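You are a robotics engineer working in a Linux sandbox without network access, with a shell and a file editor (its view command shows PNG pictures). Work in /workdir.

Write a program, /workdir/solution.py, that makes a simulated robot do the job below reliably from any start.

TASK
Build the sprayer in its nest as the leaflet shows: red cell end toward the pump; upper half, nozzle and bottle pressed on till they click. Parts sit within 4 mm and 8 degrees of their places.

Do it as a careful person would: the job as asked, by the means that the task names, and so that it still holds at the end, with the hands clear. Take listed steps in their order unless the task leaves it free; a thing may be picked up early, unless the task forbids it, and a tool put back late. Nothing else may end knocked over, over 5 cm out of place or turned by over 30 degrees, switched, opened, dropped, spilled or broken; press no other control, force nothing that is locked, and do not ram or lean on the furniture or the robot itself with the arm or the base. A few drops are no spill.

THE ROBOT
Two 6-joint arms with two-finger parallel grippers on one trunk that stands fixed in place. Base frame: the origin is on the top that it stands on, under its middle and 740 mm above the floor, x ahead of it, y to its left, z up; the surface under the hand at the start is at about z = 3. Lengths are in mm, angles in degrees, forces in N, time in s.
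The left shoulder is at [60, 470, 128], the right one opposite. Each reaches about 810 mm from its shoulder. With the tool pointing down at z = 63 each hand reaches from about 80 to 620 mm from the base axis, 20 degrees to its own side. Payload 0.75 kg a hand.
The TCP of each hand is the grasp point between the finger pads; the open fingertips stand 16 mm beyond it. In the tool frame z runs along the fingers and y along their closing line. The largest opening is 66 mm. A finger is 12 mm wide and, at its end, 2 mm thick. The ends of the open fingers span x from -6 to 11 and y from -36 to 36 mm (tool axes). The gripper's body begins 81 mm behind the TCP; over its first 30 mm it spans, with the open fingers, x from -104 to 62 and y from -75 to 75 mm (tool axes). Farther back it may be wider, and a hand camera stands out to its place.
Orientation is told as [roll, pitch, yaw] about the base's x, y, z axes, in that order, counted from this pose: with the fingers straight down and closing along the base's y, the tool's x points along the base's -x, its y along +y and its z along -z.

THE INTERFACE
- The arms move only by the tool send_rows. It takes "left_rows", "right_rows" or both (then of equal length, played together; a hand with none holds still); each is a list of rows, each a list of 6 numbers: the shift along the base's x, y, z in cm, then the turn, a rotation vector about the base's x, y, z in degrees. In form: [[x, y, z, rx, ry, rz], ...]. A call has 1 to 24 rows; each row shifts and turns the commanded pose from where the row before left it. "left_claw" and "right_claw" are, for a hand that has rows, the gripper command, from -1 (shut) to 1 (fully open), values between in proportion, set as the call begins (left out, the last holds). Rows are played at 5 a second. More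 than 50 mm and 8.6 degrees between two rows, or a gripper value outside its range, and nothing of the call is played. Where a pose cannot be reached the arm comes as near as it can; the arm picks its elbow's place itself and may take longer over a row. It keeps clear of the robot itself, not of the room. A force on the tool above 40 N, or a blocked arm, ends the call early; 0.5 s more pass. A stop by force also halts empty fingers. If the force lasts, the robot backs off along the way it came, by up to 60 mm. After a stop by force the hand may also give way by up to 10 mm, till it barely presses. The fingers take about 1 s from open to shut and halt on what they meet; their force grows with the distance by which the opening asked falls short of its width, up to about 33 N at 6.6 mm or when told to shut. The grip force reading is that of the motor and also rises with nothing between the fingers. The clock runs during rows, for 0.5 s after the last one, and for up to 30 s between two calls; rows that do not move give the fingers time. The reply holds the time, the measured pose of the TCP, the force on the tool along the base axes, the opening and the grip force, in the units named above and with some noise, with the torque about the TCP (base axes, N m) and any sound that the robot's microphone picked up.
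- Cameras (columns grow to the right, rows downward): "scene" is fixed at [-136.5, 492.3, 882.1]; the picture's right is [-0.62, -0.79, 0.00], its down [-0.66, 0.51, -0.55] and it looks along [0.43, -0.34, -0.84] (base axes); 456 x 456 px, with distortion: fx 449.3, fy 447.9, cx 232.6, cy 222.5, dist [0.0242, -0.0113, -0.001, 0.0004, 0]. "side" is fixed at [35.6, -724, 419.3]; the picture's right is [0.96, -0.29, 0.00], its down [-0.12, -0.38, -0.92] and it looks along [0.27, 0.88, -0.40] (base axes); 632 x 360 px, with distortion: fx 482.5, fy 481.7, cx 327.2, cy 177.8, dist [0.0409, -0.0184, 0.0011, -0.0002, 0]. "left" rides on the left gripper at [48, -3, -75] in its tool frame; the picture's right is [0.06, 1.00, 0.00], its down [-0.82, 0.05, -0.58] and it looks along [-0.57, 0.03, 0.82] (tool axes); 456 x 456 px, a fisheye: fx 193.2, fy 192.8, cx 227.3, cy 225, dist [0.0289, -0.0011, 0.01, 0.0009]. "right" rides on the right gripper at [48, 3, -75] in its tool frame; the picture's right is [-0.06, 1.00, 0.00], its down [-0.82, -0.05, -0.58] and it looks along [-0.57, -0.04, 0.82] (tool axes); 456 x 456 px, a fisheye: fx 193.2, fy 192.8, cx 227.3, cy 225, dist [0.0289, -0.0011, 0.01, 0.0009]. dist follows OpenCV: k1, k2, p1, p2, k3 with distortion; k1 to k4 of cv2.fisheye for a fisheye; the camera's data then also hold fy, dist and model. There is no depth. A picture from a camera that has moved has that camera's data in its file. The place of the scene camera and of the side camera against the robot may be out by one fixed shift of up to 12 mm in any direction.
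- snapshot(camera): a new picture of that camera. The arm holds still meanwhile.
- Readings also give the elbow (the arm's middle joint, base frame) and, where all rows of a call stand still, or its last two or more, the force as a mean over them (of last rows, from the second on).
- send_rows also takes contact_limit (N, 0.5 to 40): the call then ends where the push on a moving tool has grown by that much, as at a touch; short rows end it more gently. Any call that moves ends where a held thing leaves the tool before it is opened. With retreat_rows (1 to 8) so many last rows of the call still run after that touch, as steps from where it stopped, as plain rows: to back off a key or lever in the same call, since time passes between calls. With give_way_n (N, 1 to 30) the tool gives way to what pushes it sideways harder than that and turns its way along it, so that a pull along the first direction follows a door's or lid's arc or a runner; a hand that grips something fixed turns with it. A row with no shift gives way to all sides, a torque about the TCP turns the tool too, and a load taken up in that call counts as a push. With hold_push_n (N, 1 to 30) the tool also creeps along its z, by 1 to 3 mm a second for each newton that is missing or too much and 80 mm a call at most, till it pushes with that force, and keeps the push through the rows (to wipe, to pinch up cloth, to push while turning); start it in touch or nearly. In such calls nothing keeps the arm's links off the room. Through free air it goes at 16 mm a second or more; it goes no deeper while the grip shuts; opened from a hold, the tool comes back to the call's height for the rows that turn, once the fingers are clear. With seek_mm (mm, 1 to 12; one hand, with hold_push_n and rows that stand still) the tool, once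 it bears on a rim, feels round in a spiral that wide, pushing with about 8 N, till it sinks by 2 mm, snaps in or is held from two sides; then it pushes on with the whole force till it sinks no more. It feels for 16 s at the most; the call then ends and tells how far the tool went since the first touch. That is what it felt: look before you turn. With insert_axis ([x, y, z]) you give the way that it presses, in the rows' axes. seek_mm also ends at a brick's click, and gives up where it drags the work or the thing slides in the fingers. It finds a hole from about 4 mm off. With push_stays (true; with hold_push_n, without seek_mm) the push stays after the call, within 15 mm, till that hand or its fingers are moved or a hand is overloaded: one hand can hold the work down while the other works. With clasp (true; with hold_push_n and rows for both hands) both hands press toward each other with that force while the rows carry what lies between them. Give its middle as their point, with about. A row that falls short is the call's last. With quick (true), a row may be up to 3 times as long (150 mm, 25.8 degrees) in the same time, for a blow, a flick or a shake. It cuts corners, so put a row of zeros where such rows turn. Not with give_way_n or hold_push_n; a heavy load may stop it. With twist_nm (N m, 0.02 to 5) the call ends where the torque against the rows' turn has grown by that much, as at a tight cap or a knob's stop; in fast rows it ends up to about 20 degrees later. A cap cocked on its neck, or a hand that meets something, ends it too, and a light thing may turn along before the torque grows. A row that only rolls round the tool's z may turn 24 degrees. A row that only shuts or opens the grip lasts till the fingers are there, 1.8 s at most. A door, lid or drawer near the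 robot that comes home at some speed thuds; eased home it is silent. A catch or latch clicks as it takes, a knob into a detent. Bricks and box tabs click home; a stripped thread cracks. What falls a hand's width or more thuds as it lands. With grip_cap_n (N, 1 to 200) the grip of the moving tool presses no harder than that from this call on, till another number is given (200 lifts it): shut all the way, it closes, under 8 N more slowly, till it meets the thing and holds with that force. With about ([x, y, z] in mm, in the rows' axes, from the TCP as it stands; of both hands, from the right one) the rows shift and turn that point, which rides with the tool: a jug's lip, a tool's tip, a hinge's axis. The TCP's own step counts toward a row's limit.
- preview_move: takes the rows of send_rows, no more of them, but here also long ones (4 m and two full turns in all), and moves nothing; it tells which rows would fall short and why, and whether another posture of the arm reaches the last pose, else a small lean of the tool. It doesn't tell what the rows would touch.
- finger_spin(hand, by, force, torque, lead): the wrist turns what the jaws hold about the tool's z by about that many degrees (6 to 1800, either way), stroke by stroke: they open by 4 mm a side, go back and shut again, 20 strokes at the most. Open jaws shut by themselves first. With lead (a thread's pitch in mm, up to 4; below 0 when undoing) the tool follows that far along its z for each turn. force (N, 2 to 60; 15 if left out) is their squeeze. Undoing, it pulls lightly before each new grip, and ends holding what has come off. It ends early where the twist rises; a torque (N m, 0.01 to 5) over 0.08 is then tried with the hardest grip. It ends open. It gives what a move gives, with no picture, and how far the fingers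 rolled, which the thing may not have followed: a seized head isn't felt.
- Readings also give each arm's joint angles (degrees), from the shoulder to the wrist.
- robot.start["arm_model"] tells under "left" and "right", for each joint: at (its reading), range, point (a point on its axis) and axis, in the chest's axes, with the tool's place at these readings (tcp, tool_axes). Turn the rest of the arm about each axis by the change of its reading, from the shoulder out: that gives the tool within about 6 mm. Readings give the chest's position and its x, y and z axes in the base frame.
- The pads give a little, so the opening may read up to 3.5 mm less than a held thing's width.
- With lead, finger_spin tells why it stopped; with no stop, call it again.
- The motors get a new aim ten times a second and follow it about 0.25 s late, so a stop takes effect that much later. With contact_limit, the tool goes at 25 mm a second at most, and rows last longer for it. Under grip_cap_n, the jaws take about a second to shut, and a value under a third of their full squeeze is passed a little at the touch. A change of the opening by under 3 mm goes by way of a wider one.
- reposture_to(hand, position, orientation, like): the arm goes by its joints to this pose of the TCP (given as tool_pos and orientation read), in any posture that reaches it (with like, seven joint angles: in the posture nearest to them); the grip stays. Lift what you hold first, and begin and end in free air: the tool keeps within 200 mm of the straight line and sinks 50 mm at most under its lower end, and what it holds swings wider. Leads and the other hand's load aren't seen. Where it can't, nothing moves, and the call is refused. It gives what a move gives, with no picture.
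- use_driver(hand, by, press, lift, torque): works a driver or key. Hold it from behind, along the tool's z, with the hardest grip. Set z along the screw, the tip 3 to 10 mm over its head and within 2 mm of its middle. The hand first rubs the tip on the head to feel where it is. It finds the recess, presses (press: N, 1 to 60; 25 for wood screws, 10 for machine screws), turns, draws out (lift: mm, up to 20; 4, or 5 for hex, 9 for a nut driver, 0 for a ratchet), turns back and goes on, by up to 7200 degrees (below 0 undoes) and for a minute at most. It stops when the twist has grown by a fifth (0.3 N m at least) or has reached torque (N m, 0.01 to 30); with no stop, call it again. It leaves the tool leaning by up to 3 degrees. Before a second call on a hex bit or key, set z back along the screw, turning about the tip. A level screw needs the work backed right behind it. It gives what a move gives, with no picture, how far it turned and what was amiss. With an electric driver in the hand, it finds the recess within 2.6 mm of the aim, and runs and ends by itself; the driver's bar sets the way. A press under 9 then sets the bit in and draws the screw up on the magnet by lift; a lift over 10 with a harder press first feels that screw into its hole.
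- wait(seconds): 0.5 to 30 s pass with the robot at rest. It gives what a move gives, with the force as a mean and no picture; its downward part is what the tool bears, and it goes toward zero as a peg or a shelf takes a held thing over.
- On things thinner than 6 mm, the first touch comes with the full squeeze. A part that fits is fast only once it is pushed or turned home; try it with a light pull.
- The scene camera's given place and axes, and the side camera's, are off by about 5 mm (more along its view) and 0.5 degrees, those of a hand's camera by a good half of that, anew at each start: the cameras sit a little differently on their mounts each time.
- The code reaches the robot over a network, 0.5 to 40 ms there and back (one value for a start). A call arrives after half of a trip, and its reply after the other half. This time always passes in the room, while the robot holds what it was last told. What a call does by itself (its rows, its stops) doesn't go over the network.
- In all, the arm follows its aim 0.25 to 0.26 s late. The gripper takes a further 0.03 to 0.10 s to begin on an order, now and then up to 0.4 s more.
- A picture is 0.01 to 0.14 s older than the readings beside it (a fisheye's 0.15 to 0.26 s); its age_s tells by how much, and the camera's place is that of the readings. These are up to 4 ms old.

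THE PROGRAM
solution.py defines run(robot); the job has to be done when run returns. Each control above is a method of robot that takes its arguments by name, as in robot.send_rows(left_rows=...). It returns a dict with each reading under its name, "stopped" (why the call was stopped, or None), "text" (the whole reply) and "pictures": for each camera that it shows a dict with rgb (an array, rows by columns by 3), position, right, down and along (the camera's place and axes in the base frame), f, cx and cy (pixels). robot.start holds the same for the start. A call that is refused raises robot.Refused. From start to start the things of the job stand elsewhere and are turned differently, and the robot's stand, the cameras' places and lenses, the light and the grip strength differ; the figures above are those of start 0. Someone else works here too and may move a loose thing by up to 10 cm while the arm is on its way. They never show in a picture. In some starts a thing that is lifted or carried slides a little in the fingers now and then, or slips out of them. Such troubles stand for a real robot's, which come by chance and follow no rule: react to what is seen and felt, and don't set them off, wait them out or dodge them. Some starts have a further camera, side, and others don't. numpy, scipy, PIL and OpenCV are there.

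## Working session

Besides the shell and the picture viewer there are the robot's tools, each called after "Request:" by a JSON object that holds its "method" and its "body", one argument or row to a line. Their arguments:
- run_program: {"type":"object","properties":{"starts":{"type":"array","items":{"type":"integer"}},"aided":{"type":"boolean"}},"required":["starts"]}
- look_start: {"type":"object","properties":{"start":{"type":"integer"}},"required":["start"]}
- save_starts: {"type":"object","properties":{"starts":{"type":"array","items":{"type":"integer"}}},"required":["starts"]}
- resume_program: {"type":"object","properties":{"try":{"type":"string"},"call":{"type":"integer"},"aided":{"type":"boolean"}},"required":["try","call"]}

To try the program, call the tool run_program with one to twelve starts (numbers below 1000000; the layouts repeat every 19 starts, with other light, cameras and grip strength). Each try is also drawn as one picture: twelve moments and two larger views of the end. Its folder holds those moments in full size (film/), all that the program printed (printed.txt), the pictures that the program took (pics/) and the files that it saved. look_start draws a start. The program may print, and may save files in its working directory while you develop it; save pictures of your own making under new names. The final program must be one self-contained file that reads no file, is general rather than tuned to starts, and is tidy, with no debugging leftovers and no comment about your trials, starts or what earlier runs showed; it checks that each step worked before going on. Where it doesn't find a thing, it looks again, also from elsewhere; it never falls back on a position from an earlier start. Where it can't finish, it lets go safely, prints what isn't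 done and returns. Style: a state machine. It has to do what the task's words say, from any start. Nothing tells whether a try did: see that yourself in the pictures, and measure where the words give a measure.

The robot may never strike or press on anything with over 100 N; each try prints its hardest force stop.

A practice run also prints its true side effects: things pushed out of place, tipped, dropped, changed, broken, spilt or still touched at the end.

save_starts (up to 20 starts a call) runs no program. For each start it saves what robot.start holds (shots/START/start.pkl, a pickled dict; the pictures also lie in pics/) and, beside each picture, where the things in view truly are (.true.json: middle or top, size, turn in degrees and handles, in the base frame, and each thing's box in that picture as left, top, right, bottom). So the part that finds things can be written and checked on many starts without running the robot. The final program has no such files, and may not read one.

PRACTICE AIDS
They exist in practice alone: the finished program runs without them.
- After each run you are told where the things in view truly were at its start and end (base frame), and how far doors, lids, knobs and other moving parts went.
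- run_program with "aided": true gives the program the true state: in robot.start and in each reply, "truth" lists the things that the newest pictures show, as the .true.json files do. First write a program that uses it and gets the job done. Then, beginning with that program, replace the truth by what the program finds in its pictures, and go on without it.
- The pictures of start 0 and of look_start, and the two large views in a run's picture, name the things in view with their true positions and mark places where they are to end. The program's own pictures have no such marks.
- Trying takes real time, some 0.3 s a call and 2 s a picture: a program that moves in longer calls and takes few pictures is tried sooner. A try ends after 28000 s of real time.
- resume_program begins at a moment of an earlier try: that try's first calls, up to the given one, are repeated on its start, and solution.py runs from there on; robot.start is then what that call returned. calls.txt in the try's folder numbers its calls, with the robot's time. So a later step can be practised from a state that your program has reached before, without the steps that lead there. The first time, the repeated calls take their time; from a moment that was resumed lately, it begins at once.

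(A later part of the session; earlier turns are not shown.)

```bash
cd /workdir && cat src/f_*.py
```

```text
# ---------------------------------------------------------------- the workplace: looking, travelling, gripping

class Bench:
    """Both arms and what is known of the things on the table."""

    CRUISE, WALL = 95, 392
    OUTLOOKS = [(0, 10), (-140, -50), (-160, -190), (20, -190), (20, -400), (-140, -330), (110, -90), (-130, 130), (-70, 280),
                (80, 250), (220, 300), (200, 440), (-70, 430), (-200, 280), (60, -540), (-120, -500)]

    def __init__(self, robot):
        self.robot, self.world = robot, World()
        self.arms = [Arm(robot, side, self.world) for side in ('left', 'right')]
        self.nest = self.world.add('nest', NEST_AND_TRAY)
        self.things = {name: self.world.add(name, part.shape) for name, part in PARTS.items()}
        for name, thing in self.things.items():
            thing.part, thing.bite, thing.tried = PARTS[name], 0.0, []
            if thing.part.axis is not None:
                thing.freedom[3 + thing.part.axis] = 0
        self.lower, self.upper = self.things['lower half'], self.things['upper half']
        self.things['cell'].bed, self.lower.least = self.lower, 0.12
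        self.seated = []

    # ---- seeing

    def calibrate(self, arm, view):
        """Find where the camera sits against the fingers."""
        if self.world.fit(view, arm, [arm.fingers])[arm.fingers][0] < 0.7:
            self.world.suppose(arm.fingers, np.eye(4), (3, 3, 4, 0.2, 0.2, 0.2), arm)
            return False
        arm.mount = inv(arm.fingers.own) @ arm.mount
        self.world.suppose(arm.fingers, np.eye(4), np.zeros(6), arm)
        view.pose = arm.pose() @ arm.mount
        return True

    def orient(self, arm, view):
        """Find the nest in a picture, and with it how far the arm's readings are out."""
        merit, pose = view.spot(self.nest.shape, frame(), self.blocker(view, [arm.fingers]), (-6, 7), 1)[0]
        memo, hints, known = self.world.memo(), {self.nest: inv(view.pose) @ pose}, self.nest.known
        if not known:
            self.world.suppose(self.nest, frame(pose[:3, 3]), (40, 40, 0, 0, 0, 1))
        found, visible = self.world.fit(view, arm, [self.nest], hints)[self.nest]
        dbg('   orient', arm.side, round(merit, 2), round(found, 2), round(visible, 2), self.nest.own[:2, 3])  #DEV
        if found > 0.7 and visible > 0.15:
            return True
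        self.world.recall(memo)
        self.nest.known = known
        return False

    def study(self, arm, view, *things):
        """Fit these things and the fixed ones to a picture; give those that it bears out, with their scores."""
        anchors = [self.nest] + [self.lower] * (self.lower in self.seated)
        fitted = [thing for thing in dict.fromkeys(anchors + list(things)) if thing.known]
        memo = self.world.memo()
        scores = self.world.fit(view, arm, fitted)
        for thing in fitted[1:]:
            if scores[thing][0] > (0.75 if thing in things else 0.62) or thing not in things and scores[thing][1] < 0.25:
                continue
            before, best, enough = memo, self.world.memo(), max(scores[thing][0] + 0.15, 0.6)
            for swing in (0, 6, -6, 12, -12, 19, -19, 26, -26, 34, -34):
                if swing and (not thing.holder or scores[thing][0] > 0.6):
                    break
                self.world.recall(before)
                if thing.holder:
                    self.world.loosen(thing, np.full(6, 3 if thing in (self.lower, self.upper) else 1))
                    self.world.hinge(thing, swing, 6)
                else:
                    self.world.loosen(thing, (5, 5, 4, 6, 6, 7) if thing in things else np.full(6, 3))
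                wide, again = self.world.memo(), self.world.fit(view, arm, fitted)
                if again[thing][0] > enough:
                    dbg('   widened', thing.name, swing, np.round(scores[thing], 2), np.round(again[thing], 2))  #DEV
                    memo, best, scores, enough = wide, self.world.memo(), again, again[thing][0]
            self.world.recall(best)
        dbg('   look', len(self.robot.log) - 1, arm.side[0], ' '.join('%s %.2f/%.2f' % (t.name, *scores[t]) for t in fitted if scores[t][1]))  #DEV
        self.robot.note(view)  #DEV
        seen = [thing for thing in fitted if scores[thing][0] > 0.45]
        if any(scores[thing][1] and thing not in seen for thing in fitted):
            self.world.recall(memo)
            self.world.fit(view, arm, seen)
        return {thing: scores[thing][0] for thing in seen if thing not in things or not self.mark(view, thing) < 0.3}

    def mark(self, view, thing):
        """How clearly a part shows what tells it from others and end from end; nan where that is hidden."""
        if thing.part.mark is None or thing.holder or thing in self.seated:
            return np.nan
        return thing.part.mark(view, thing.pose, self.blocker(view, [arm.fingers for arm in self.arms]))

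    def look(self, arm, *things):
        return self.study(arm, arm.snap(), *things)

    def blocker(self, view, things):
        """A test for which points in space are hidden by these things or by the leaflet, or lie off the table."""
        def blocked(points):
            x, y, _ = carry(inv(self.nest.own), points).T
            hidden = ((x > 175) & (y < 160) & (y > -410) | (x > self.WALL + 25)) & self.nest.known
            for thing in things:
                back = inv(thing.pose)
                hidden |= (thing.shape.pierced(carry(back, view.pose[:3, 3]), carry(back, points), 1.5) < 1).any(1)
            return hidden
        return blocked

    def others(self, thing):
        return [other for other in self.things.values() if other.known and other is not thing and not other.holder]

    def relief(self, points, bodies):
        """The height of the highest of some (shape, pose) bodies, or of the table, under each point."""
        points = points * [1, 1, 0]
        eye, height = points.mean(0) + [0, 0, 1e4], np.zeros(len(points))
        for shape, pose in bodies:
            back = inv(pose)
            height = np.maximum(height, 1e4 * (1 - shape.pierced(carry(back, eye), carry(back, points)).min(1)))
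        return height

    def recognise(self, arm, view, thing, anywhere=False):
        """Try the likely poses of a part in a picture. If none holds, gives the best place for a closer look."""
        part, eye = thing.part, view.pose[:3, 3]
        blocked = self.blocker(view, [arm.fingers] + [other for other in self.others(thing) if not anywhere])
        heights = (3, 34) if anywhere and thing is self.upper else (3,)
        guesses = [(*guess, height) for height in heights for guess in view.spot(part.shape, raised(part.rest, height), blocked)]
        lead, last = None, thing.own
        for merit, pose, height in sorted(guesses, key=lambda guess: -guess[0])[:6]:
            if merit < 0.42:
                break
            lift = max(np.median(self.relief(carry(pose, part.shape.points), [(self.nest.shape, self.nest.own)])) - height, -3)
            pose = moved(pose, (eye - pose[:3, 3]) * lift / (eye[2] - pose[2, 3]))
            doubt = (8, 8, 1.5, 1, 1, 4) if thing in (self.lower, self.upper) else (4, 4, 4, 5, 5, 6)
            doubt = np.maximum(doubt, 5 * anywhere)
            for flip in (0, 180) if part.axis is not None else (0,):
                memo = self.world.memo()
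                self.world.suppose(thing, moved(pose, (0, 0, 0, 0, 0, flip)), doubt)
                found, visible = self.world.fit(view, arm, [thing])[thing]
                mark = self.mark(view, thing) if part.mark else 2
                dbg('   guess', len(self.robot.log) - 1, thing.name, '%.2f' % merit, thing.own[:3, 3].round(), round(heading(thing.own)), '%.2f/%.2f mark %.1f' % (found, visible, mark))  #DEV
                if found > 0.65 and visible > 0.6 and mark > 1 and norm(thing.own[:3, 3] - eye) < 1.35 * eye[2]:
                    return None
                if lead is None and found > 0.6 and not mark < 0.4:
                    lead = carry(thing.own, part.shape.points.mean(0))
                self.world.recall(memo)
        thing.known, thing.own = False, last
        return lead

    def search(self, thing):
        """Look for a part where it was last seen, then all over the table, then once more from other angles.

        Gives the arm that saw it, or None.
        """
        last = carry(thing.own, thing.shape.points.mean(0))
        places = sorted((carry(self.nest.own, (x, y, 0)) for x, y in self.OUTLOOKS), key=lambda place: norm(place - last))
        for distance, turn in ((220, 0), (190, 50)):
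            queue, followed = [last] + places, []
            while queue:
                place = queue.pop(0)
                close = thing not in (self.lower, self.upper) and any(place is lead for lead in followed)
                arm, view = self.peer(place, 150 if close else distance, turn)
                if arm is None:
                    continue
                self.study(arm, view)
                for other in [other for other in self.things.values() if not other.known and other is not thing]:
                    if other not in self.seated:
                        self.recognise(arm, view, other)
                lead = self.recognise(arm, view, thing)
                if not thing.known and (turn or place is last):
                    lead = self.recognise(arm, view, thing, anywhere=True)
                if thing.known:
                    return arm
                if lead is not None and len(followed) < 6 and all(norm(lead - old) > 30 for old in followed):
                    followed.append(lead)
                    queue.insert(0, lead)
        return None

    # ---- travelling

    def intrusion(self, points):
        """How deep points lie in the room of the leaflet behind the nest, of the wall, or of the robot's stand."""
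        x, y, z = carry(inv(self.nest.own), points).T
        depth = np.min([x - 145 - 0.5 * z, 180 - y, y + 430, 290 - z], 0)
        depth = np.maximum(depth, 3 * (points[:, 0] - self.nest.own[0, 3] - self.WALL)) * self.nest.known
        depth = np.maximum(depth, 5 * (np.where(z < 75, 65, 40) - np.hypot(points[:, 0].clip(0), points[:, 1])))
        for arm in self.arms:
            depth = np.maximum(depth, np.minimum(95 - norm(points[:, :2] - arm.pivots[0, :2]), 190 - z))
        return max(depth.max(), 0)

    def cramped(self, tool, load=None):
        """How far the hand, and what it carries, would reach into room that is better left alone."""
        hand = carry(tool, HAND)
        points = hand if load is None else np.vstack([hand, carry(tool @ load.own, load.shape.points[::7])])
        return max(self.intrusion(points), 3 * (48 - hand[:, 2].min()))

    def above(self, arm, tool, height):
        """The posture over a pose at a height, drawn in toward the shoulder as far as the reach demands."""
        tool = raised(tool, max(height - tool[2, 3], 0))
        inward = np.r_[unit(arm.pivots[0, :2] - tool[:2, 3]), 0]
        for draw in range(0, 120, 8):
            q = arm.posture(moved(tool, inward * draw))
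            if q is not None:
                return q
        return arm.posture(tool) if height <= tool[2, 3] else None

    def hover(self, arm, tool, stride, **options):
        """Go straight to a pose in free air, or as near to it as the reach allows."""
        goal = self.above(arm, tool, 0)
        arm.follow(arm.line(arm.q, arm.q if goal is None else goal, stride), **options)

    def travel(self, arm, tool, opening=None, alone=True):
        """Go to a pose, or as nearly over it as the reach allows, by way of a safe height."""
        goal = self.above(arm, tool, 0)
        if goal is None:
            raise Trouble('a pose is out of the %s arm\'s reach' % arm.side)
        way, stops = gap(tool, arm.pose()), [arm.q, goal]
        if norm(way[:2]) > 25 or np.abs(goal - arm.q).max() > 15:
            if alone:
                self.make_way(arm)
            ends = [self.above(arm, end, self.CRUISE) for end in (arm.pose(), tool)]
            first, last = [stop if end is None else end for stop, end in zip(stops, ends)]
            stops = [arm.q, first, *self.detour(arm, first, last), last, goal]
        path = [q for a, b in zip(stops, stops[1:]) if b is goal or np.abs(a - b).max() > 0.3 for q in arm.line(a, b)]
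        arm.follow(path, still=2, opening=opening)

    def detour(self, arm, first, last):
        """Postures to pass through, if the straight way is cramped."""
        def worst(*stops):
            return max(self.cramped(arm.chain(q)[0], arm.held) for a, b in zip(stops, stops[1:]) for q in arm.line(a, b, 60))

        def shifted(q, step):
            tool = moved(arm.chain(q)[0], step)
            return arm.solve(tool, q) if arm.posture(tool) is not None else None
        best, enough = (worst(first, last), []), max(worst(first, first), worst(last, last)) + 3
        middle = arm.line(first, last)
        for step in ((0, 0, 90), (-70, 0, 40), (0, 70, 70), (-70, 70, 50), (70, 0, 70), (0, -70, 70), (-130, 0, 50)):
            for stops in ([middle[len(middle) // 2]], [first, last], [first], [last]):
                if best[0] <= enough:
                    return best[1]
                stops = [shifted(q, np.array(step)) for q in stops]
                if all(q is not None for q in stops):
                    best = min(best, (worst(first, *stops, last), stops), key=lambda option: option[0])
        if best[0] > enough: dbg('   CRAMPED WAY', best[0], enough)  #DEV
        return min(best, (worst(first, self.home(arm), last), [self.home(arm)]), key=lambda option: option[0])[1]

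    def home(self, arm):
        return arm.posture(frame((250, 0.8 * arm.pivots[0, 1], 170)) @ DOWN)

    def send_home(self, arm):
        first = self.above(arm, arm.pose(), 130)
        first, last = arm.q if first is None else first, self.home(arm)
        stops = [arm.q, first, *self.detour(arm, first, last), last]
        arm.follow([q for a, b in zip(stops, stops[1:]) for q in arm.line(a, b)])

    def mate(self, arm):
        return self.arms[arm is self.arms[0]]

    def make_way(self, arm):
        """Send the other arm to its own side."""
        other = self.mate(arm)
        if abs(other.pose()[1, 3]) < 0.6 * abs(other.pivots[0, 1]) or other.pose()[2, 3] < 130:
            self.send_home(other)

    def outlook(self, arm, point, distance, slant, lean, turn=0.0):
        """The tool pose that has the camera look at a point from its shoulder's side, or None if it can't be taken."""
        out = point[:2] - arm.pivots[0, :2]
        bearing = frame((*point[:2], 10), (0, 0, math.atan2(out[1], out[0]) / RAD + turn))
        tool = bearing @ spin(y=-lean) @ DOWN
        tool[:3, 3] = carry(bearing @ spin(y=-slant), (0, 0, distance)) - tool[:3, :3] @ arm.mount[:3, 3]
        return tool if tool[2, 3] > 70 and self.cramped(tool) < 5 and arm.posture(tool, 3) is not None else None

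    def peer(self, point, distance, turn=0.0, wanted=0.0):
        """The arm that can look at a point on the table from most nearly the wanted slant, and its picture."""
        options = [(abs(slant - wanted) + norm(point[:2] - arm.pivots[0, :2]) / 30, arm, slant)
                   for arm in self.arms for slant in (0, 10, -10, 22, 30, 40, 50)]
        for _, arm, slant in sorted(options, key=lambda option: option[0]):
            tool = self.outlook(arm, point, distance, slant, max(slant - 8, 0), turn)
            if tool is not None:
                self.travel(arm, tool, opening=66)
                return arm, arm.snap()
        return None, None

    def survey(self, point, turn, *things, slant=0.0):
        """Look at some things round a point from above; give those that the picture bears out."""
        arm, view = self.peer(point, 190 - slant, turn, slant)
        return self.study(arm, view, *things) if arm else {}

    def post_lookout(self, arm, housing):
        """Bring the other arm to where it sees the housing from beside this one, and give it; None if it can't."""
        other = self.mate(arm)
        point = carry(housing, (-30, 60 * np.sign(other.pivots[0, 1]), 0))
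        for slant, distance in ((32, 210), (38, 230), (45, 250), (50, 300)):
            tool = self.outlook(other, point, distance, slant, slant)
            if tool is not None:
                mine, theirs = [carry(pose, np.vstack([HAND, box(0, 0, -40, 40, 16, 16)])) for pose in (arm.pose(), tool)]
                across = unit((mine.mean(0) - theirs.mean(0)) * [1, 1, 0])
                if (mine @ across).min() - (theirs @ across).max() > 20:
                    self.travel(other, tool, opening=66, alone=False)
                    return other
        return None

    # ---- gripping

    def stubbed(self, thing, pose, grip, hold):
        """How deep the open fingers would go into the table or into what lies beside a part."""
        half = grip.width / 2
        fingers = [[x, side * y, z] for side in (-1, 1) for z, xs, thick in ((15.4, (-2, 3, 8), 2.6), (0, (-8, 1, 11), 9.3))
                   for x in xs for y in (half + 1.5, half + grip.room, half + grip.room + thick)]
        fingers = carry(pose @ hold, fingers)
        bodies = [(other.shape, other.pose) for other in self.others(thing) + [self.nest] if other not in self.seated]
        return max((self.relief(fingers, bodies) + 1 - fingers[:, 2]).max(), 0)

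    def plan(self, thing, start, target):
        """The least awkward way to take a thing from a pose to another: its cost, and the arm, the grip and the
        tool's pose in the thing's frame. Ways like those that have failed cost more.
        """
        options = [(cost + (self.cramped(start @ hold) + self.cramped(target @ hold)) / 4, grip, hold)
                   for grip in thing.part.grips for hold, cost in grip.tools()]
        back = np.zeros(3) if thing.part.entry is None else -thing.part.entry * thing.part.free
        best, approaches = (12, None), (raised(start, 20), raised(target @ frame(back), thing.part.free))
        for cost, grip, hold in sorted(options, key=lambda option: option[0]):
            if cost < best[0]:
                cost += min(self.stubbed(thing, start, grip, hold), 8)
            for arm in self.arms if cost < best[0] else ():
                postures = [arm.posture(pose @ hold, 3) for pose in (start, target)]
                if all(q is not None for q in postures) and all(arm.posture(pose @ hold, 1) is not None for pose in approaches):
                    total = cost + sum(max(50 - q[2], 0) / 20 + max(q[2] - 132, 0) / 5 + abs(q[5]) / 1000 for q in postures)
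                    total += max(46 - postures[1][2], 0) / 2 * (thing.part.entry is None)
                    total += sum(2 for q in postures for old in thing.tried if np.abs(q - old).max() < 8)
                    best = min(best, (total, (arm, grip, hold)), key=lambda option: option[0])
        if best[1] and start is thing.own: dbg('   plan', thing.name, round(best[0], 1), best[1][0].side, best[1][1].point, best[1][1].room, 'lean', round(math.acos(min(1, -(start @ best[1][2])[2, 2])) / RAD))  #DEV
        return best

    def pinch(self, thing, arm, grip, hold):
        """Close the fingers on a thing, looking at it on the way down."""
        def over(back):
            return thing.pose @ hold @ frame((0, 0, thing.bite - back))

        def sight():
            if thing not in self.look(arm, thing):
                thing.known, thing.tried = False, []
                raise Trouble('the %s is not where it was' % thing.name)
        top = thing.shape.points[:, 2].max() - grip.point[2] + grip.bite
        thing.tried.append(arm.posture(thing.pose @ hold))
        self.travel(arm, over(top + 30), opening=grip.width + 2 * grip.room)
        self.world.loosen(thing, (2, 2, 0.3, 0.3, 0.3, 2))
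        sight()
        arm.go(over(top + 4), 15, still=2)
        sight()
        arm.settle(over(top + 4), 1.2)
        arm.go(over(0), 6, still=1, learn=0.3)
        arm.settle(over(0), 0.9, (0.7, 0.7, 1, 0.3, 0.3, 0.3), 5)
        arm.ease(9, opening=0)
        own = inv(arm.pose()) @ thing.pose
        dbg('   gripped', thing.name, arm.opening, gap(own, inv(hold)).round(1))  #DEV
        if not grip.width - 4 < arm.opening < grip.width + 1.8:
            thing.bite = np.clip(thing.bite + (1 if arm.opening < grip.width else -1), -1.5, 1.5)
            arm.play([], 6, opening=grip.width + 2 * grip.room)
            raise Trouble('the fingers did not close on the %s' % thing.name)
        own[1, 3] -= carry(own, grip.point)[1]
        self.world.suppose(thing, own, (1.5, 1.5, 1.5, 2, 2, 2), arm)
        arm.held, arm.grip, arm.hold = thing, grip, inv(own)
        thing.tried.pop()

    def watch(self, arm, lookout=None):
        """See how the held part lies in the fingers, with the hand's own camera or with the other one."""
        self.world.loosen(arm.held, (0.4, 0.4, 0.4, 1, 1, 0.7) if lookout else np.full(6, 0.3))
        self.world.hinge(arm.held, 0, 1)
        if arm.opening < arm.grip.width - 4.2 or arm.held not in self.look(lookout or arm, arm.held):
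            raise Trouble('the %s does not lie in the fingers as it should' % arm.held.name)
        if self.dangles(arm):
            raise Trouble('the %s has swung in the fingers' % arm.held.name)

    def dangles(self, arm):
        """Whether the held part has swung so far between the pads that it has to be taken afresh."""
        swing = gap(inv(arm.held.own), arm.hold)[3:] * arm.held.freedom[3:]
        return not (arm.held.part.drop or arm.held.part.ledge) and norm(swing) > 14

    def carriage(self, arm):
        """The tool's pose in the held part's frame when that is put down; a dangling part rights itself as it lands."""
        return arm.hold if self.dangles(arm) else inv(arm.held.own)

    def poke(self, point, force, first):
        """Bear with shut fingertips on a point, given in the lower half's frame. Gives the arm; None if neither reaches."""
        holds = [frame(point, (0, 0, yaw)) @ DOWN @ frame((-3, 0, -15.4)) for yaw in (0, 45, -45, 90, -90)]
        for hold in holds:
            for arm in (first, self.mate(first)):
                tool = self.lower.pose @ hold
                if arm.posture(tool, 5) is not None and not self.cramped(tool):
                    self.travel(arm, raised(tool, 25), opening=0)
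                    arm.play([], 4)
                    self.jostle()
                    self.look(arm)
                    tool = self.lower.pose @ hold
                    arm.go(moved(tool, arm.sweep(9)), 8, still=2)
                    arm.settle(moved(tool, arm.sweep(8)), 1.2)
                    arm.touch_down(18, force)
                    return arm
        return None

    def jostle(self, slide=1.0):
        """Allow for the housing having slid in the nest at a touch."""
        self.world.loosen(self.lower, (slide, slide, 0.1, 0.1, 0.1, 0.5))

    def let_go(self, arm, room=4.0):
        """Stop pressing, open the fingers a little and draw the hand back."""
        if arm.held and not arm.held.part.drop:
            arm.ease()
        if arm.held:
            self.world.suppose(arm.held, arm.held.pose, (1.5, 1.5, 2, 2, 2, 2))
        arm.held = None
        arm.play([], 7, opening=arm.opening + 1 + 2 * room)
        self.hover(arm, arm.pose() @ frame((0, 0, -12)), 5, learn=0)
        self.hover(arm, arm.pose() @ frame((0, 0, -25)), 15, still=4, opening=66)
```

```bash
cd /workdir && sed -n 1,270p src/g_*.py
```

```text
# ---------------------------------------------------------------- the job

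class Job(Bench):
    """The state machine. Each state is a method that gives the next one, or raises Trouble."""

    PATIENCE, GROOVE = 8, 2.2

    def __init__(self, robot):
        super().__init__(robot)
        self.thing, self.arm, self.parking = self.nest, None, None
        self.stocked = [thing for thing in self.things.values() if thing.part.stock is not None]
        self.setbacks = dict.fromkeys(self.world.things, 0)
        self.inspected, self.nudges, self.tamps, self.verdicts, self.done = False, 0, 0, {}, False

    def run(self, state=None):
        state = state or self.take_bearings
        while state:
            dbg('STATE', state.__name__, self.thing.name, 'call', len(self.robot.log) - 1)  #DEV
            checkpoint(self, state.__name__)  #DEV
            try:
                state = state()
            except (Trouble, self.robot.Refused) as trouble:
                print('Setback:', trouble)
                dbg('SETBACK', trouble)  #DEV
                self.setbacks[self.thing] += 1
                onward = self.recover if self.setbacks[self.thing] <= self.PATIENCE else self.give_up
                state = {self.give_up: self.withdraw, self.withdraw: None}.get(state, onward)

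    # ---- where things belong

    def target(self, thing):
        housing = self.lower.pose if self.lower in self.seated and thing is not self.lower else self.nest.pose @ HOUSING_IN_NEST
        return housing @ thing.part.seat

    def offset(self, thing):
        """How far a part is from its place, along and about its own axes."""
        return gap(inv(self.target(thing)) @ thing.pose, np.eye(4)) * thing.freedom

    def sits(self, thing, aside, proud, askew):
        """Whether the pictures put a part this near to its place."""
        off = self.offset(thing)
        dbg('   offset', thing.name, off.round(1), self.robot.rel(thing.name))  #DEV
        return norm(off[:2]) < aside and off[2] < proud and norm(off[3:]) < askew

    def latches(self):
        """The seated parts that should each have given one click."""
        return [thing for thing in self.seated if thing is self.upper or thing.part.entry is not None]

    def book(self, thing):
        """Count a part as seated."""
        self.seated.append(thing)
        if thing is self.lower:
            thing.freedom = np.array([1, 1, 0, 0, 0, 1.0])
            self.world.suppose(thing, frame((*thing.own[:2, 3], HOUSING_IN_NEST[2, 3]), (0, 0, heading(thing.own))), np.ones(6))
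        if thing is self.upper:
            self.upper.known, self.lower.shape = False, CLOSED

    def unbook(self, thing):
        """Count a part as lying loose about its seat."""
        self.seated.remove(thing)
        self.world.suppose(thing, self.target(thing), np.full(6, 2))
        if thing is self.upper:
            self.lower.shape = LOWER

    def patch(self, thing, pose, margin):
        """Points that cover the ground under a thing and a margin round it."""
        low, high = thing.shape.points.min(0) - margin, thing.shape.points.max(0) + margin
        spread = [np.linspace(low[k], high[k], int((high[k] - low[k]) / 6) + 2) for k in range(3)]
        grid = np.stack(np.meshgrid(*spread), -1).reshape(-1, 3)
        return np.unique((carry(pose, grid) * [1, 1, 0] / 6).round(), axis=0) * 6

    def in_the_way(self, thing):
        return self.relief(self.patch(thing, thing.pose, 20), [(LOWER, self.target(self.lower))]).max() > 0

    def free_places(self, thing):
        """Poses in which a part can be put down on level ground, clear of everything else; the nearest first."""
        bodies = [(other.shape, other.pose) for other in self.others(thing) + [self.nest]] + [(LOWER, self.target(self.lower))]
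        spots = [carry(self.nest.own, (x, y, 0)) for x in range(-200, 261, 25) for y in range(-150, 451, 25)]
        spots.sort(key=lambda spot: norm(spot - self.nest.own[:3, 3]) + 0.5 * norm(spot - thing.pose[:3, 3]))
        aim = heading(self.target(thing))
        for spot in spots:
            if np.ptp(self.relief(spot + box(-18, 18, -18, 18, 0, 0), bodies)) < 0.5:
                for yaw in (aim, aim + 90, aim - 90, heading(thing.pose)):
                    pose = frame(spot, (0, 0, yaw)) @ thing.part.rest
                    points = self.patch(thing, pose, 22)
                    ground = self.relief(points, bodies)
                    if np.ptp(ground) < 0.5 and ground[0] < 10 and not self.intrusion(points):
                        yield raised(pose, ground[0])

    def relay(self, thing):
        """The best free place to put a part down at on its way to its seat: the cost, the way there, the pose."""
        best = 12, None, None
        for number, pose in zip(range(60), self.free_places(thing)):
            onward = self.plan(thing, pose, self.target(thing))[0] + number / 30
            if onward < best[0]:
                cost, way = self.plan(thing, thing.pose, pose)
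                best = min(best, (cost + onward, way, pose), key=lambda option: option[0])
            if best[0] < 1 + number / 8:
                break
        return best

    def place_within_reach(self, arm):
        """A free place that the arm can reach with what it holds, or None."""
        poses = (pose for _, pose in zip(range(200), self.free_places(arm.held)))
        tools = ((pose, pose @ self.carriage(arm)) for pose in poses)
        return next((pose for pose, tool in tools if arm.posture(tool, 3) is not None and self.cramped(tool) < 20), None)

    # ---- steps that several states share

    def holding(self, height, shift=(0, 0, 0)):
        """The tool pose that has the held part at a height over its place, shifted along its own axes."""
        return raised(self.target(self.thing) @ frame(shift), height) @ inv(self.thing.own)

    def pick_up(self, way):
        self.arm = way[0]
        self.pinch(self.thing, *way)
        self.tamps, self.verdicts = 0, {}
        self.rise(self.arm)
        self.watch(self.arm)

    def rise(self, arm):
        """Lift the hand; a nozzle or bottle that is on the sprayer is first drawn off it."""
        thing = arm.held
        if thing and thing.part.entry is not None and norm(self.offset(thing)[:3]) < thing.part.free - 4:
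            way = self.target(thing)[:3, :3] @ thing.part.entry
            arm.go(moved(arm.pose(), -way * (thing.part.free + self.offset(thing)[:3] @ thing.part.entry)), 3, still=2, learn=0)
        self.hover(arm, raised(arm.pose(), 10), 4, learn=0)
        self.hover(arm, raised(arm.pose(), max(70 - arm.pose()[2, 3], 0)), 15, still=2)

    def tap(self, shift, lookout=None):
        """Line the held part up over its seat and lower it till it touches."""
        arm, thing = self.arm, self.thing
        half = thing in (self.lower, self.upper)
        weight, height = (1, 1, 0.25, *[1.3 if half else 0.2] * 3), 8 if half else 7
        arm.go(self.holding(thing.part.free, shift), 8, still=2)
        self.watch(arm, lookout)
        if half:
            arm.settle(self.holding(thing.part.free, shift), 1.5, weight)
            arm.go(moved(self.holding(0, shift), arm.sweep(height)), 5, still=2, learn=0.3)
            self.watch(arm, lookout)
        arm.settle(moved(self.holding(0, shift), arm.sweep(height)), 0.6 if half else 0.5, weight)
        arm.touch_down(16, 5)
        self.jostle()

    def bring(self):
        """Carry the held part to just over its seat."""
        self.travel(self.arm, self.holding(self.thing.part.free + 22))
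        lookout = self.post_lookout(self.arm, self.target(self.thing)) if self.thing is self.upper else None
        if lookout:
            self.world.loosen(self.thing, np.full(6, 1.5))
        self.watch(self.arm, lookout)
        self.hover(self.arm, self.holding(self.thing.part.free + 9), 12, still=2)
        return lookout

    def seating(self):
        """The state that takes the held part on."""
        part = self.thing.part
        if self.parking is not None:
            return self.park
        if self.thing is self.upper:
            return self.close
        return self.push if part.entry is not None else self.slot if part.ledge else self.bed if part.drop else self.lay

    # ---- states

    def take_bearings(self):
        """Calibrate both hand cameras on their fingers and on the nest."""
        views = {}
        for arm in self.arms:
            arm.sync()
            for _ in range(4):
                views[arm] = arm.snap()
                if self.calibrate(arm, views[arm]):
                    break
                arm.go(moved(arm.pose(), (-30, 0, 0)), still=3, opening=66)
            else:
                views[arm] = arm.snap()
        for arm in reversed(self.arms):
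            inward = -np.sign(arm.pivots[0, 1])
            for y in (-130, 0, -250, 100):
                if self.orient(arm, views[arm]):
                    break
                self.travel(arm, frame((self.nest.own[0, 3] + 20 if self.nest.known else 240, inward * y, 200)) @ DOWN)
                views[arm] = arm.snap()
        if not self.nest.known:
            raise Trouble('the nest was not found')
        for thing in self.things.values():
            thing.own = self.nest.own @ frame((0, 280 * (thing in (self.lower, self.upper)), 0))
        return self.choose

    def choose(self):
        """Take the leaflet's next part; but first clear the nest, and look the inside over before it is closed."""
        for thing in self.stocked:
            self.world.suppose(thing, self.nest.own @ thing.part.stock, (1, 1, 0.3, 0.5, 0.5, 1))
        if self.world.clicks < len(self.latches()):
            return self.press
        todo = [thing for thing in self.things.values() if thing not in self.seated]
        if not todo:
            return self.review
        self.thing, self.parking = todo[0], None
        if self.thing is self.upper and not self.inspected:
            return self.find if not self.upper.known else self.move_aside if self.in_the_way(self.upper) else self.inspect
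        if self.thing is self.lower and self.lower.known:
            for thing in (self.things['cell'], self.things['pump'], self.upper):
                if not thing.known or self.in_the_way(thing):
                    self.thing = thing
                    return self.move_aside if thing.known else self.find
        return self.fetch if self.thing.known else self.find

    def find(self):
        """Find the part; a cell or pump that has fallen into its bed need not be taken out again."""
        thing, self.arm = self.thing, self.search(self.thing)
        if self.arm is None:
            print('The %s was not found.' % thing.name)
            return self.give_up
        unchecked = self.lower in self.seated and thing.part.drop and thing not in self.verdicts
        return self.check if unchecked and self.sits(thing, 6, 9, 16) else self.choose

    def fetch(self):
        """Pick the part up for its seat."""
        thing = self.thing
        self.stocked = [other for other in self.stocked if other is not thing]
        cost, way = self.plan(thing, thing.pose, self.target(thing))
        if cost > 5 and thing.part.entry is None and self.relay(thing)[0] + 2 < min(cost, 11):
            return self.move_aside
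        if way is None:
            thing.known = False
            raise Trouble('the %s lies where no hand can take it' % thing.name)
        self.pick_up(way)
        return self.seating()

    def move_aside(self):
        """Pick the part up for a free place from which it can go on to its seat."""
        _, way, self.parking = self.relay(self.thing)
        if way is None:
            self.thing.known = False
            raise Trouble('the %s cannot be moved to a free place' % self.thing.name)
        self.pick_up(way)
        return self.park

    def park(self):
        """Put the held part down at its free place."""
        arm, thing = self.arm, self.thing

        def tool(height):
            return raised(self.parking, height) @ self.carriage(arm)
        self.travel(arm, tool(65 if self.dangles(arm) else 30))
        self.look(arm, thing)
        arm.go(tool(8), 8, still=2)
        arm.settle(tool(7), 1.5)
        arm.touch_down(25, 3)
        self.let_go(arm)
        self.world.suppose(thing, self.parking, (2, 2, 1, 1, 1, 2))
        return self.choose

    def lay(self):
        """Lower the lower half into the nest; where it does not go down, lift it, look and try again."""
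        shift = np.zeros(3)
        self.bring()
        for _ in range(4):
            self.tap(shift)
            self.watch(self.arm)
            if self.sits(self.lower, 5, 6.5, 4):
                return self.release
            shift[:2] = np.clip(shift[:2] - 0.4 * self.offset(self.lower)[:2], -2, 2)
        raise Trouble('the lower half does not go down into the nest')

    def close(self):
```

```bash
cd /workdir && sed -n 271,510p src/g_*.py; cat dev/devlog.py; cat dev/sum.sh; cat mk.sh; ps aux | grep python | head
```

```text
        """Lower the upper half on to the lower one, under the other hand's camera, till it sinks over the plates."""
        lookout, aim = self.bring(), np.array([-0.2, 0.8, 0])
        self.inspected, shift = False, aim.copy()
        for attempt in range(4):
            self.tap(shift, lookout)
            if self.world.clicks > 0:
                return self.release
            self.watch(self.arm, lookout)
            if self.sits(self.upper, 3.2, 4.8 if attempt < 3 else 8, 4):
                return self.release
            shift[:2] = np.clip(shift + 0.5 * (aim - self.offset(self.upper)[:3]), -2.5, 2.5)[:2]
        raise Trouble('the upper half does not go down on the lower one')

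    def bed(self):
        """Lower the cell or pump as far into its bed as the fingers can go, and let it settle."""
        arm, part = self.arm, self.thing.part
        self.bring()
        arm.go(self.holding(part.free), 8, still=2)
        self.watch(arm)
        arm.settle(moved(self.holding(part.drop), arm.sweep(3)), 0.5, (1, 1, 0.3, 0.2, 0.2, 0.3))
        arm.touch_down(self.offset(self.thing)[2] - part.drop - 0.7, 2)
        self.let_go(arm, 2.5)
        return self.check

    def tamp(self):
        """Rub a cell or pump that has come to rest on a rim along its bed, till it drops in."""
        thing, off = self.thing, self.offset(self.thing)
        self.tamps += 1
        top = raised(thing.pose, thing.shape.points[:, 2].max())[:3, 3]
        arm = self.poke(carry(inv(self.lower.pose), top), 6, self.arm)
        if arm:
            downhill = self.target(thing)[:3, 0] * np.sign(off[4] - off[0])
            arm.go(moved(arm.pose(), 4 * downhill - [0, 0, 3]), 2, still=2, learn=0)
            arm.ease()
            self.hover(arm, raised(arm.pose(), 8), 4, learn=0)
            self.hover(arm, raised(arm.pose(), 25), 15, still=4, opening=66)
            self.arm = arm
        return self.check

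    def slot(self):
        """Set the collar or a plate into its groove. Its height there is felt against that on the ground beside it."""
        arm, thing = self.arm, self.thing
        beside, step = thing.part.ledge
        self.bring()
        self.tap(np.array(beside))
        on_ledge, before, shift = arm.q, arm.q, np.zeros(3)

        def height(q):
            return (arm.pose(q) @ thing.own)[2, 3]
        for attempt in range(5):
            shift[2] = np.clip(height(on_ledge) - step - self.target(thing)[2, 3], -2.5, 4)
            self.tap(shift)
            self.watch(arm)
            proud, sunk = height(arm.q) - height(on_ledge) + step, height(before) - height(arm.q)
            dbg('   felt', round(proud, 2), round(sunk, 2))  #DEV
            looks_in = self.offset(thing)[2] < 1 and (proud < 0 or attempt > 1)
            if self.sits(thing, 3, 7, 6) and (abs(proud) < 0.75 or attempt and abs(sunk - self.GROOVE) < 0.75 or looks_in):
                return self.release
            before = arm.q
            shift[:2] = np.clip(shift[:2] - 0.4 * self.offset(thing)[:2], -2, 2)
        raise Trouble('the %s does not go down into its groove' % thing.name)

    def push(self):
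        """Push the held nozzle or bottle on till it clicks; one that meets a rim is drawn back and lined up again."""
        arm, thing, part = self.arm, self.thing, self.thing.part

        def tool(back, height=0.3):
            return self.holding(height, -part.entry * back)
        self.travel(arm, tool(part.free, 30))
        self.watch(arm)
        self.hover(arm, tool(part.free, 10), 10, still=2)
        self.watch(arm)
        arm.settle(tool(part.free, 8), 1)
        for _ in range(3):
            arm.go(tool(part.free), 4, still=2, learn=0.3)
            self.watch(arm)
            arm.settle(tool(part.free), 0.6, (1, 1, 1, 0.4, 0.4, 0.4))
            self.sits(thing, 0, 0, 0)  #DEV
            for back in np.linspace(part.free, 3, round(part.free / 3))[1:]:
                arm.go(tool(back), 5, still=2, learn=0.4)
                dbg('   push', self.offset(thing).round(1), arm.force.round(1))  #DEV
            way, idle = self.target(thing)[:3, :3] @ part.entry, arm.force
            for back in np.arange(1, -22, -2):
                off = self.offset(thing)[:3]
                astray = (idle - arm.force) @ way > 12 or off @ part.entry > 8 or abs(off[2]) > 3.3
                if astray or self.world.clicks != len(self.latches()):
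                    break
                arm.go(tool(back), 30, still=3, learn=0)
                dbg('   push', self.offset(thing).round(1), arm.force.round(1))  #DEV
            self.jostle(2.5)
            if self.world.clicks > len(self.latches()):
                return self.release
            if self.world.clicks < len(self.latches()):
                raise Trouble('a latch has come undone')
        raise Trouble('the %s does not click' % thing.name)

    def release(self):
        """Let go of a part that is in its place."""
        self.let_go(self.arm)
        return self.check

    def check(self):
        """See that the part that was let go lies in its seat. A click is proof enough."""
        thing = self.thing
        self.jostle()
        self.world.suppose(thing, self.target(thing), (2.5, 2.5, 3, 6, 6, 4) if thing.part.drop else np.full(6, 2))
        if thing is self.upper or thing.part.entry is not None:
            self.book(thing)
            return self.press if thing is self.upper else self.choose
        limits = (5, 4, 2.6) if thing is self.lower else (4.2, 2.7, 7) if thing.part.drop else (3.5, 3, 7)
        seen = self.look(self.arm, thing) if thing is not self.lower else {}
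        for turn, enough in ((0, 0.8 if thing.part.ledge else 1), (40, 0.6), (-40, 0.6), (None, 0.55)):
            if seen.get(thing, 0) > enough and self.sits(thing, *limits):
                self.book(thing)
                self.verdicts[thing] = True
                return self.choose
            if turn is not None:
                seen = self.survey(carry(thing.pose, thing.shape.points.mean(0)), turn, thing, slant=22 * bool(thing.part.drop))
        thing.known = thing in seen
        if thing.known and thing.part.drop and self.tamps < 2 and self.sits(thing, 6, 9, 16):
            return self.tamp
        self.verdicts[thing] = False
        raise Trouble('the %s does not lie in its seat' % thing.name)

    def inspect(self):
        """See that all inner parts still lie in their seats."""
        doubted = [thing for thing in self.seated if thing is not self.lower and not self.verdicts.get(thing)]
        for turn, y in ((0, 10), (40, -50), (-40, 60)):
            for thing in doubted:
                self.world.suppose(thing, self.target(thing), np.full(6, 1.5))
            seen = self.survey(carry(self.lower.pose, (-35, y, 0)), turn, *doubted)
            doubted = [thing for thing in doubted if not (seen.get(thing, 0) > 0.55 and self.sits(thing, 4.5, 3.5, 8))]
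            if not doubted:
                self.inspected = True
                return self.choose
        for self.thing in doubted:
            self.unbook(self.thing)
            self.thing.known = False
        raise Trouble('the %s has left its seat' % self.thing.name)

    def press(self):
        """Press the upper half home with shut fingertips; if a click is still missing, the last latch is done over."""
        self.thing, before = self.upper, self.world.clicks
        for point in PRESS_POINTS:
            arm = self.poke(point, 16, self.arm)
            if arm:
                self.arm = arm
                self.hover(arm, raised(arm.pose(), 25), 8, learn=0)
                if self.world.clicks >= min(before + 1, len(self.latches())):
                    return self.choose
        self.thing = self.latches()[-1]
        self.unbook(self.thing)
        raise Trouble('the %s has not clicked' % self.thing.name)

    def review(self):
        """Look the finished sprayer over."""
        outer = [self.things['nozzle'], self.things['bottle']]
        doubted = list(outer)
        for turn in (0, 40, -40):
            self.jostle(1.5)
            for thing in outer:
                self.world.suppose(thing, self.target(thing), np.full(6, 1.5))
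            seen = self.survey(carry(self.lower.pose, (-40, -30, 0)), turn, *outer)
            doubted = [thing for thing in doubted if not (thing in seen and self.sits(thing, 4, 4, 8))]
            if not doubted:
                self.done = self.sits(self.lower, 4, 1, 2.5)
                return self.withdraw if self.sits(self.lower, 1.5, 1, 2.5) or self.nudges > 1 else self.centre
        print('The %s has clicked, but is not seen in its place.' % doubted[0].name)
        return self.withdraw

    def centre(self):
        """Bring the sprayer to the middle of the nest's play, by closing the fingers where its handle belongs."""
        self.thing, self.nudges = self.lower, self.nudges + 1
        way = self.plan(self.upper, self.target(self.lower), self.target(self.lower))[1]
        if way is None:
            return self.withdraw
        arm, grip, hold = way

        def over(height):
            return raised(self.target(self.lower), height) @ hold
        self.travel(arm, over(40), opening=grip.width + 2 * grip.room)
        self.look(arm)
        arm.go(over(14), 10, still=2)
        self.look(arm)
        arm.go(over(0), 5, still=2, learn=0.3)
        arm.settle(over(0), 0.6, (1, 1, 0.6, 0.6, 0.6, 1.2))
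        arm.play([], 8, opening=grip.width - 5)
        self.let_go(arm)
        return self.choose

    def recover(self):
        """Get the hands free of whatever went wrong, and go on from what is left."""
        for arm in self.arms:
            arm.play([], 3)
            if arm.held and arm.opening < arm.grip.width - 4.2:
                self.world.suppose(arm.held, arm.held.pose, np.ones(6))
                arm.held.known, arm.held = False, None
            if arm.held and self.world.clicks > len(self.latches()):
                return self.release
            if arm.pose()[2, 3] < 65:
                self.rise(arm)
        if not self.nest.known:
            return self.take_bearings
        if not (self.arm and self.arm.held):
            return self.choose
        undone = self.world.clicks < len(self.latches()) or self.thing is self.upper and not self.inspected
        if self.parking is None and (undone or self.dangles(self.arm) or self.setbacks[self.thing] % 3 == 0):
            self.parking = self.place_within_reach(self.arm)
            if self.thing is self.lower:
                self.things['cell'].known = self.things['pump'].known = False
        return self.seating()

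    def give_up(self):
        """Put down what is held."""
        for arm in self.arms:
            if arm.held and self.world.clicks <= len(self.latches()):
                self.rise(arm)
                self.arm, self.thing, self.parking = arm, arm.held, self.place_within_reach(arm)
                if self.parking is not None:
                    self.park()
        return self.withdraw

    def withdraw(self):
        """Say what is not done, let go and take both hands away."""
        todo = [name for name, thing in self.things.items() if thing not in self.seated]
        print('The sprayer is built.' if self.done else 'Not done: ' + (', '.join(todo) or 'not all parts hold or sit well'))
        for arm in self.arms:
            if arm.held:
                arm.touch_down(120, 3)
                self.let_go(arm)
        for arm in self.arms:
            self.send_home(arm)
        return None

import pickle, os, time, glob, sys, traceback
np.set_printoptions(precision=2, suppress=True, linewidth=200)
DBG = [None]
def dbg(*a):
    if DBG[0] is None: print(*a)
    elif DBG[0]: print(*a, file=DBG[0]); DBG[0].flush()
class Log:
    def __init__(s, robot):
        s._r = robot; s.start = robot.start; s.Refused = robot.Refused; s.log = [('start', {}, s._strip(robot.start))]; s.marks = {}; s.cps = {}
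    def _strip(s, r):
        r = dict(r); r['pictures'] = {c: dict(p) for c, p in r.get('pictures', {}).items()}; return r
    def __getattr__(s, name):
        def f(**kw):
            r = getattr(s._r, name)(**kw); s.log.append((name, kw, s._strip(r))); return r
        return f
    def note(s, view): s.marks[len(s.log) - 1] = (view.marks, view.pose.copy())
    def truth(s, name=None):
        T = {}
        for l in s.log:
            for t in (l[2] or {}).get('truth', []): T[t['name']] = t
        return T if name is None else T.get(TRUE[name])
    def rel(s, name):
        x = s.truth(name)
        return '' if not x else ('T %s %s %s %s' % (x['centre'], x['yaw'], x['tilt'], x['foot_top_z'])).replace('.0', '')
    def save(s):
        pickle.dump(s.log, open('log.pkl', 'wb')); pickle.dump(s.marks, open('marks.pkl', 'wb')); pickle.dump(s.cps, open('cps.pkl', 'wb'))
TRUE = {'lower half': 'lower housing half', 'upper half': 'upper housing half', 'cell': 'purple battery cell', 'pump': 'sprayer pump', 'collar': 'flanged bottle collar', 'muzzle plate': 'muzzle plate', 'switch panel': 'black-keyed switch panel', 'nozzle': 'spray nozzle', 'bottle': 'sprayer bottle'}
ARMKEYS = ('q', 'aim', 'sag', 'error', 'mount', 'told_mount', 'opening', 'force', 'hold')
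def _enc(b, v):
    if isinstance(v, Thing): return ('T', v.name)
    if isinstance(v, Arm): return ('A', v.side)
    if isinstance(v, list): return ('L', [_enc(b, x) for x in v])
    if isinstance(v, dict): return ('D', [(_enc(b, k), _enc(b, x)) for k, x in v.items()])
    return ('V', v.copy() if isinstance(v, np.ndarray) else v)
def _dec(b, e):
    k, v = e
    if k == 'T': return next(t for t in b.world.things if t.name == v)
    if k == 'A': return next(a for a in b.arms if a.side == v)
    if k == 'L': return [_dec(b, x) for x in v]
    if k == 'D': return {_dec(b, p): _dec(b, q) for p, q in v}
    return v
def checkpoint(b, tag):
    if not hasattr(b.robot, 'cps'): return
    b.robot.cps[len(b.robot.log) - 1] = dict(tag=tag, cov=b.world.cov.copy(), clicks=b.world.clicks,
        things=[_enc(b, {k: v for k, v in t.__dict__.items() if k not in ('shape', 'part', 'slot')}) for t in b.world.things], closed=b.lower.shape is CLOSED,
        job=_enc(b, {k: v for k, v in b.__dict__.items() if k not in ('robot', 'world', 'arms', 'things')}),
        arms=[({k: getattr(a, k) for k in ARMKEYS}, a.held and (a.held.name, dict(a.grip.__dict__))) for a in b.arms])
def restore(b, d):
    b.world.cov = d['cov'].copy(); b.world.clicks = d['clicks']; b.__dict__.update(_dec(b, d['job']))
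    for t, e in zip(b.world.things, d['things']): t.__dict__.update(_dec(b, e))
    b.lower.shape = CLOSED if d['closed'] else LOWER
    for a, (v, held) in zip(b.arms, d['arms']):
        a.__dict__.update(v); a.fingers.shape = finger_shape(a.opening)
        if held: a.held = b.things[held[0]]; a.grip = Grip((0, 0, 0), 1); a.grip.__dict__.update(held[1]); a.grip.point = np.array(a.grip.point); a.hold = inv(a.held.own) if a.hold is None else a.hold
    return getattr(b, d['tag'])
def true_pose(name, x):
    c = np.array(x['centre'], float); yaw = x['yaw']
    if 'half' in name: return frame((c[0], c[1], 20.6 if 'lower' in name else 0), (0, 0, yaw + 90)) @ frame((58.5, 0, 0)) @ spin(y=-2.45 if 'lower' in name else 0)
    if name == 'cell': return frame(c, (0, 0, yaw + 90))
    if name == 'pump': return frame(c, (0, 0, yaw)) @ frame((-17, 0, 0))
RESUME = None
def run(robot):
    robot = Log(robot); DBG[0] = open('dbg.txt', 'w'); t0 = time.time(); c0 = time.process_time()
    try:
        state = None
        if RESUME:
            d = glob.glob('/workdir/runs/' + RESUME[0])[0]; now = robot.start; old = pickle.load(open(d + '/log.pkl', 'rb')); robot.start = old[0][2]
            robot.log = old[:RESUME[1] + 1]; job = Job(robot); state = restore(job, pickle.load(open(d + '/cps.pkl', 'rb'))[RESUME[1]])
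        else: job = Job(robot)
        (experiment(job) if 'experiment' in globals() else job.run(state))
    except Exception:
        dbg(traceback.format_exc()); print(traceback.format_exc()[-300:])
    finally:
        dbg('END calls', len(robot.log), 'real', round(time.time() - t0), 'cpu', round(time.process_time() - c0)); robot.save()
#!/bin/sh
# usage: sum.sh run [from-line] [count]
grep -v "guess\|STATE choose\|STATE release\|STATE recover\|  push" /workdir/runs/$1/dbg.txt | awk '/plan/{p=$0; next} {if(p){print p; p=""} print}' | cut -c1-150 | sed -n "${2:-1},$((${2:-1}+${3:-60}))p"
#!/bin/sh
cd /workdir; cat src/[a-h]_*.py dev/devlog.py $3 > solution.py; [ -n "$1" ] && echo "RESUME = ('$1', $2)" >> solution.py; python -m py_compile solution.py
agent     7838  0.0  0.0   4320  2676 ?        S    18:13   0:00 grep python
```

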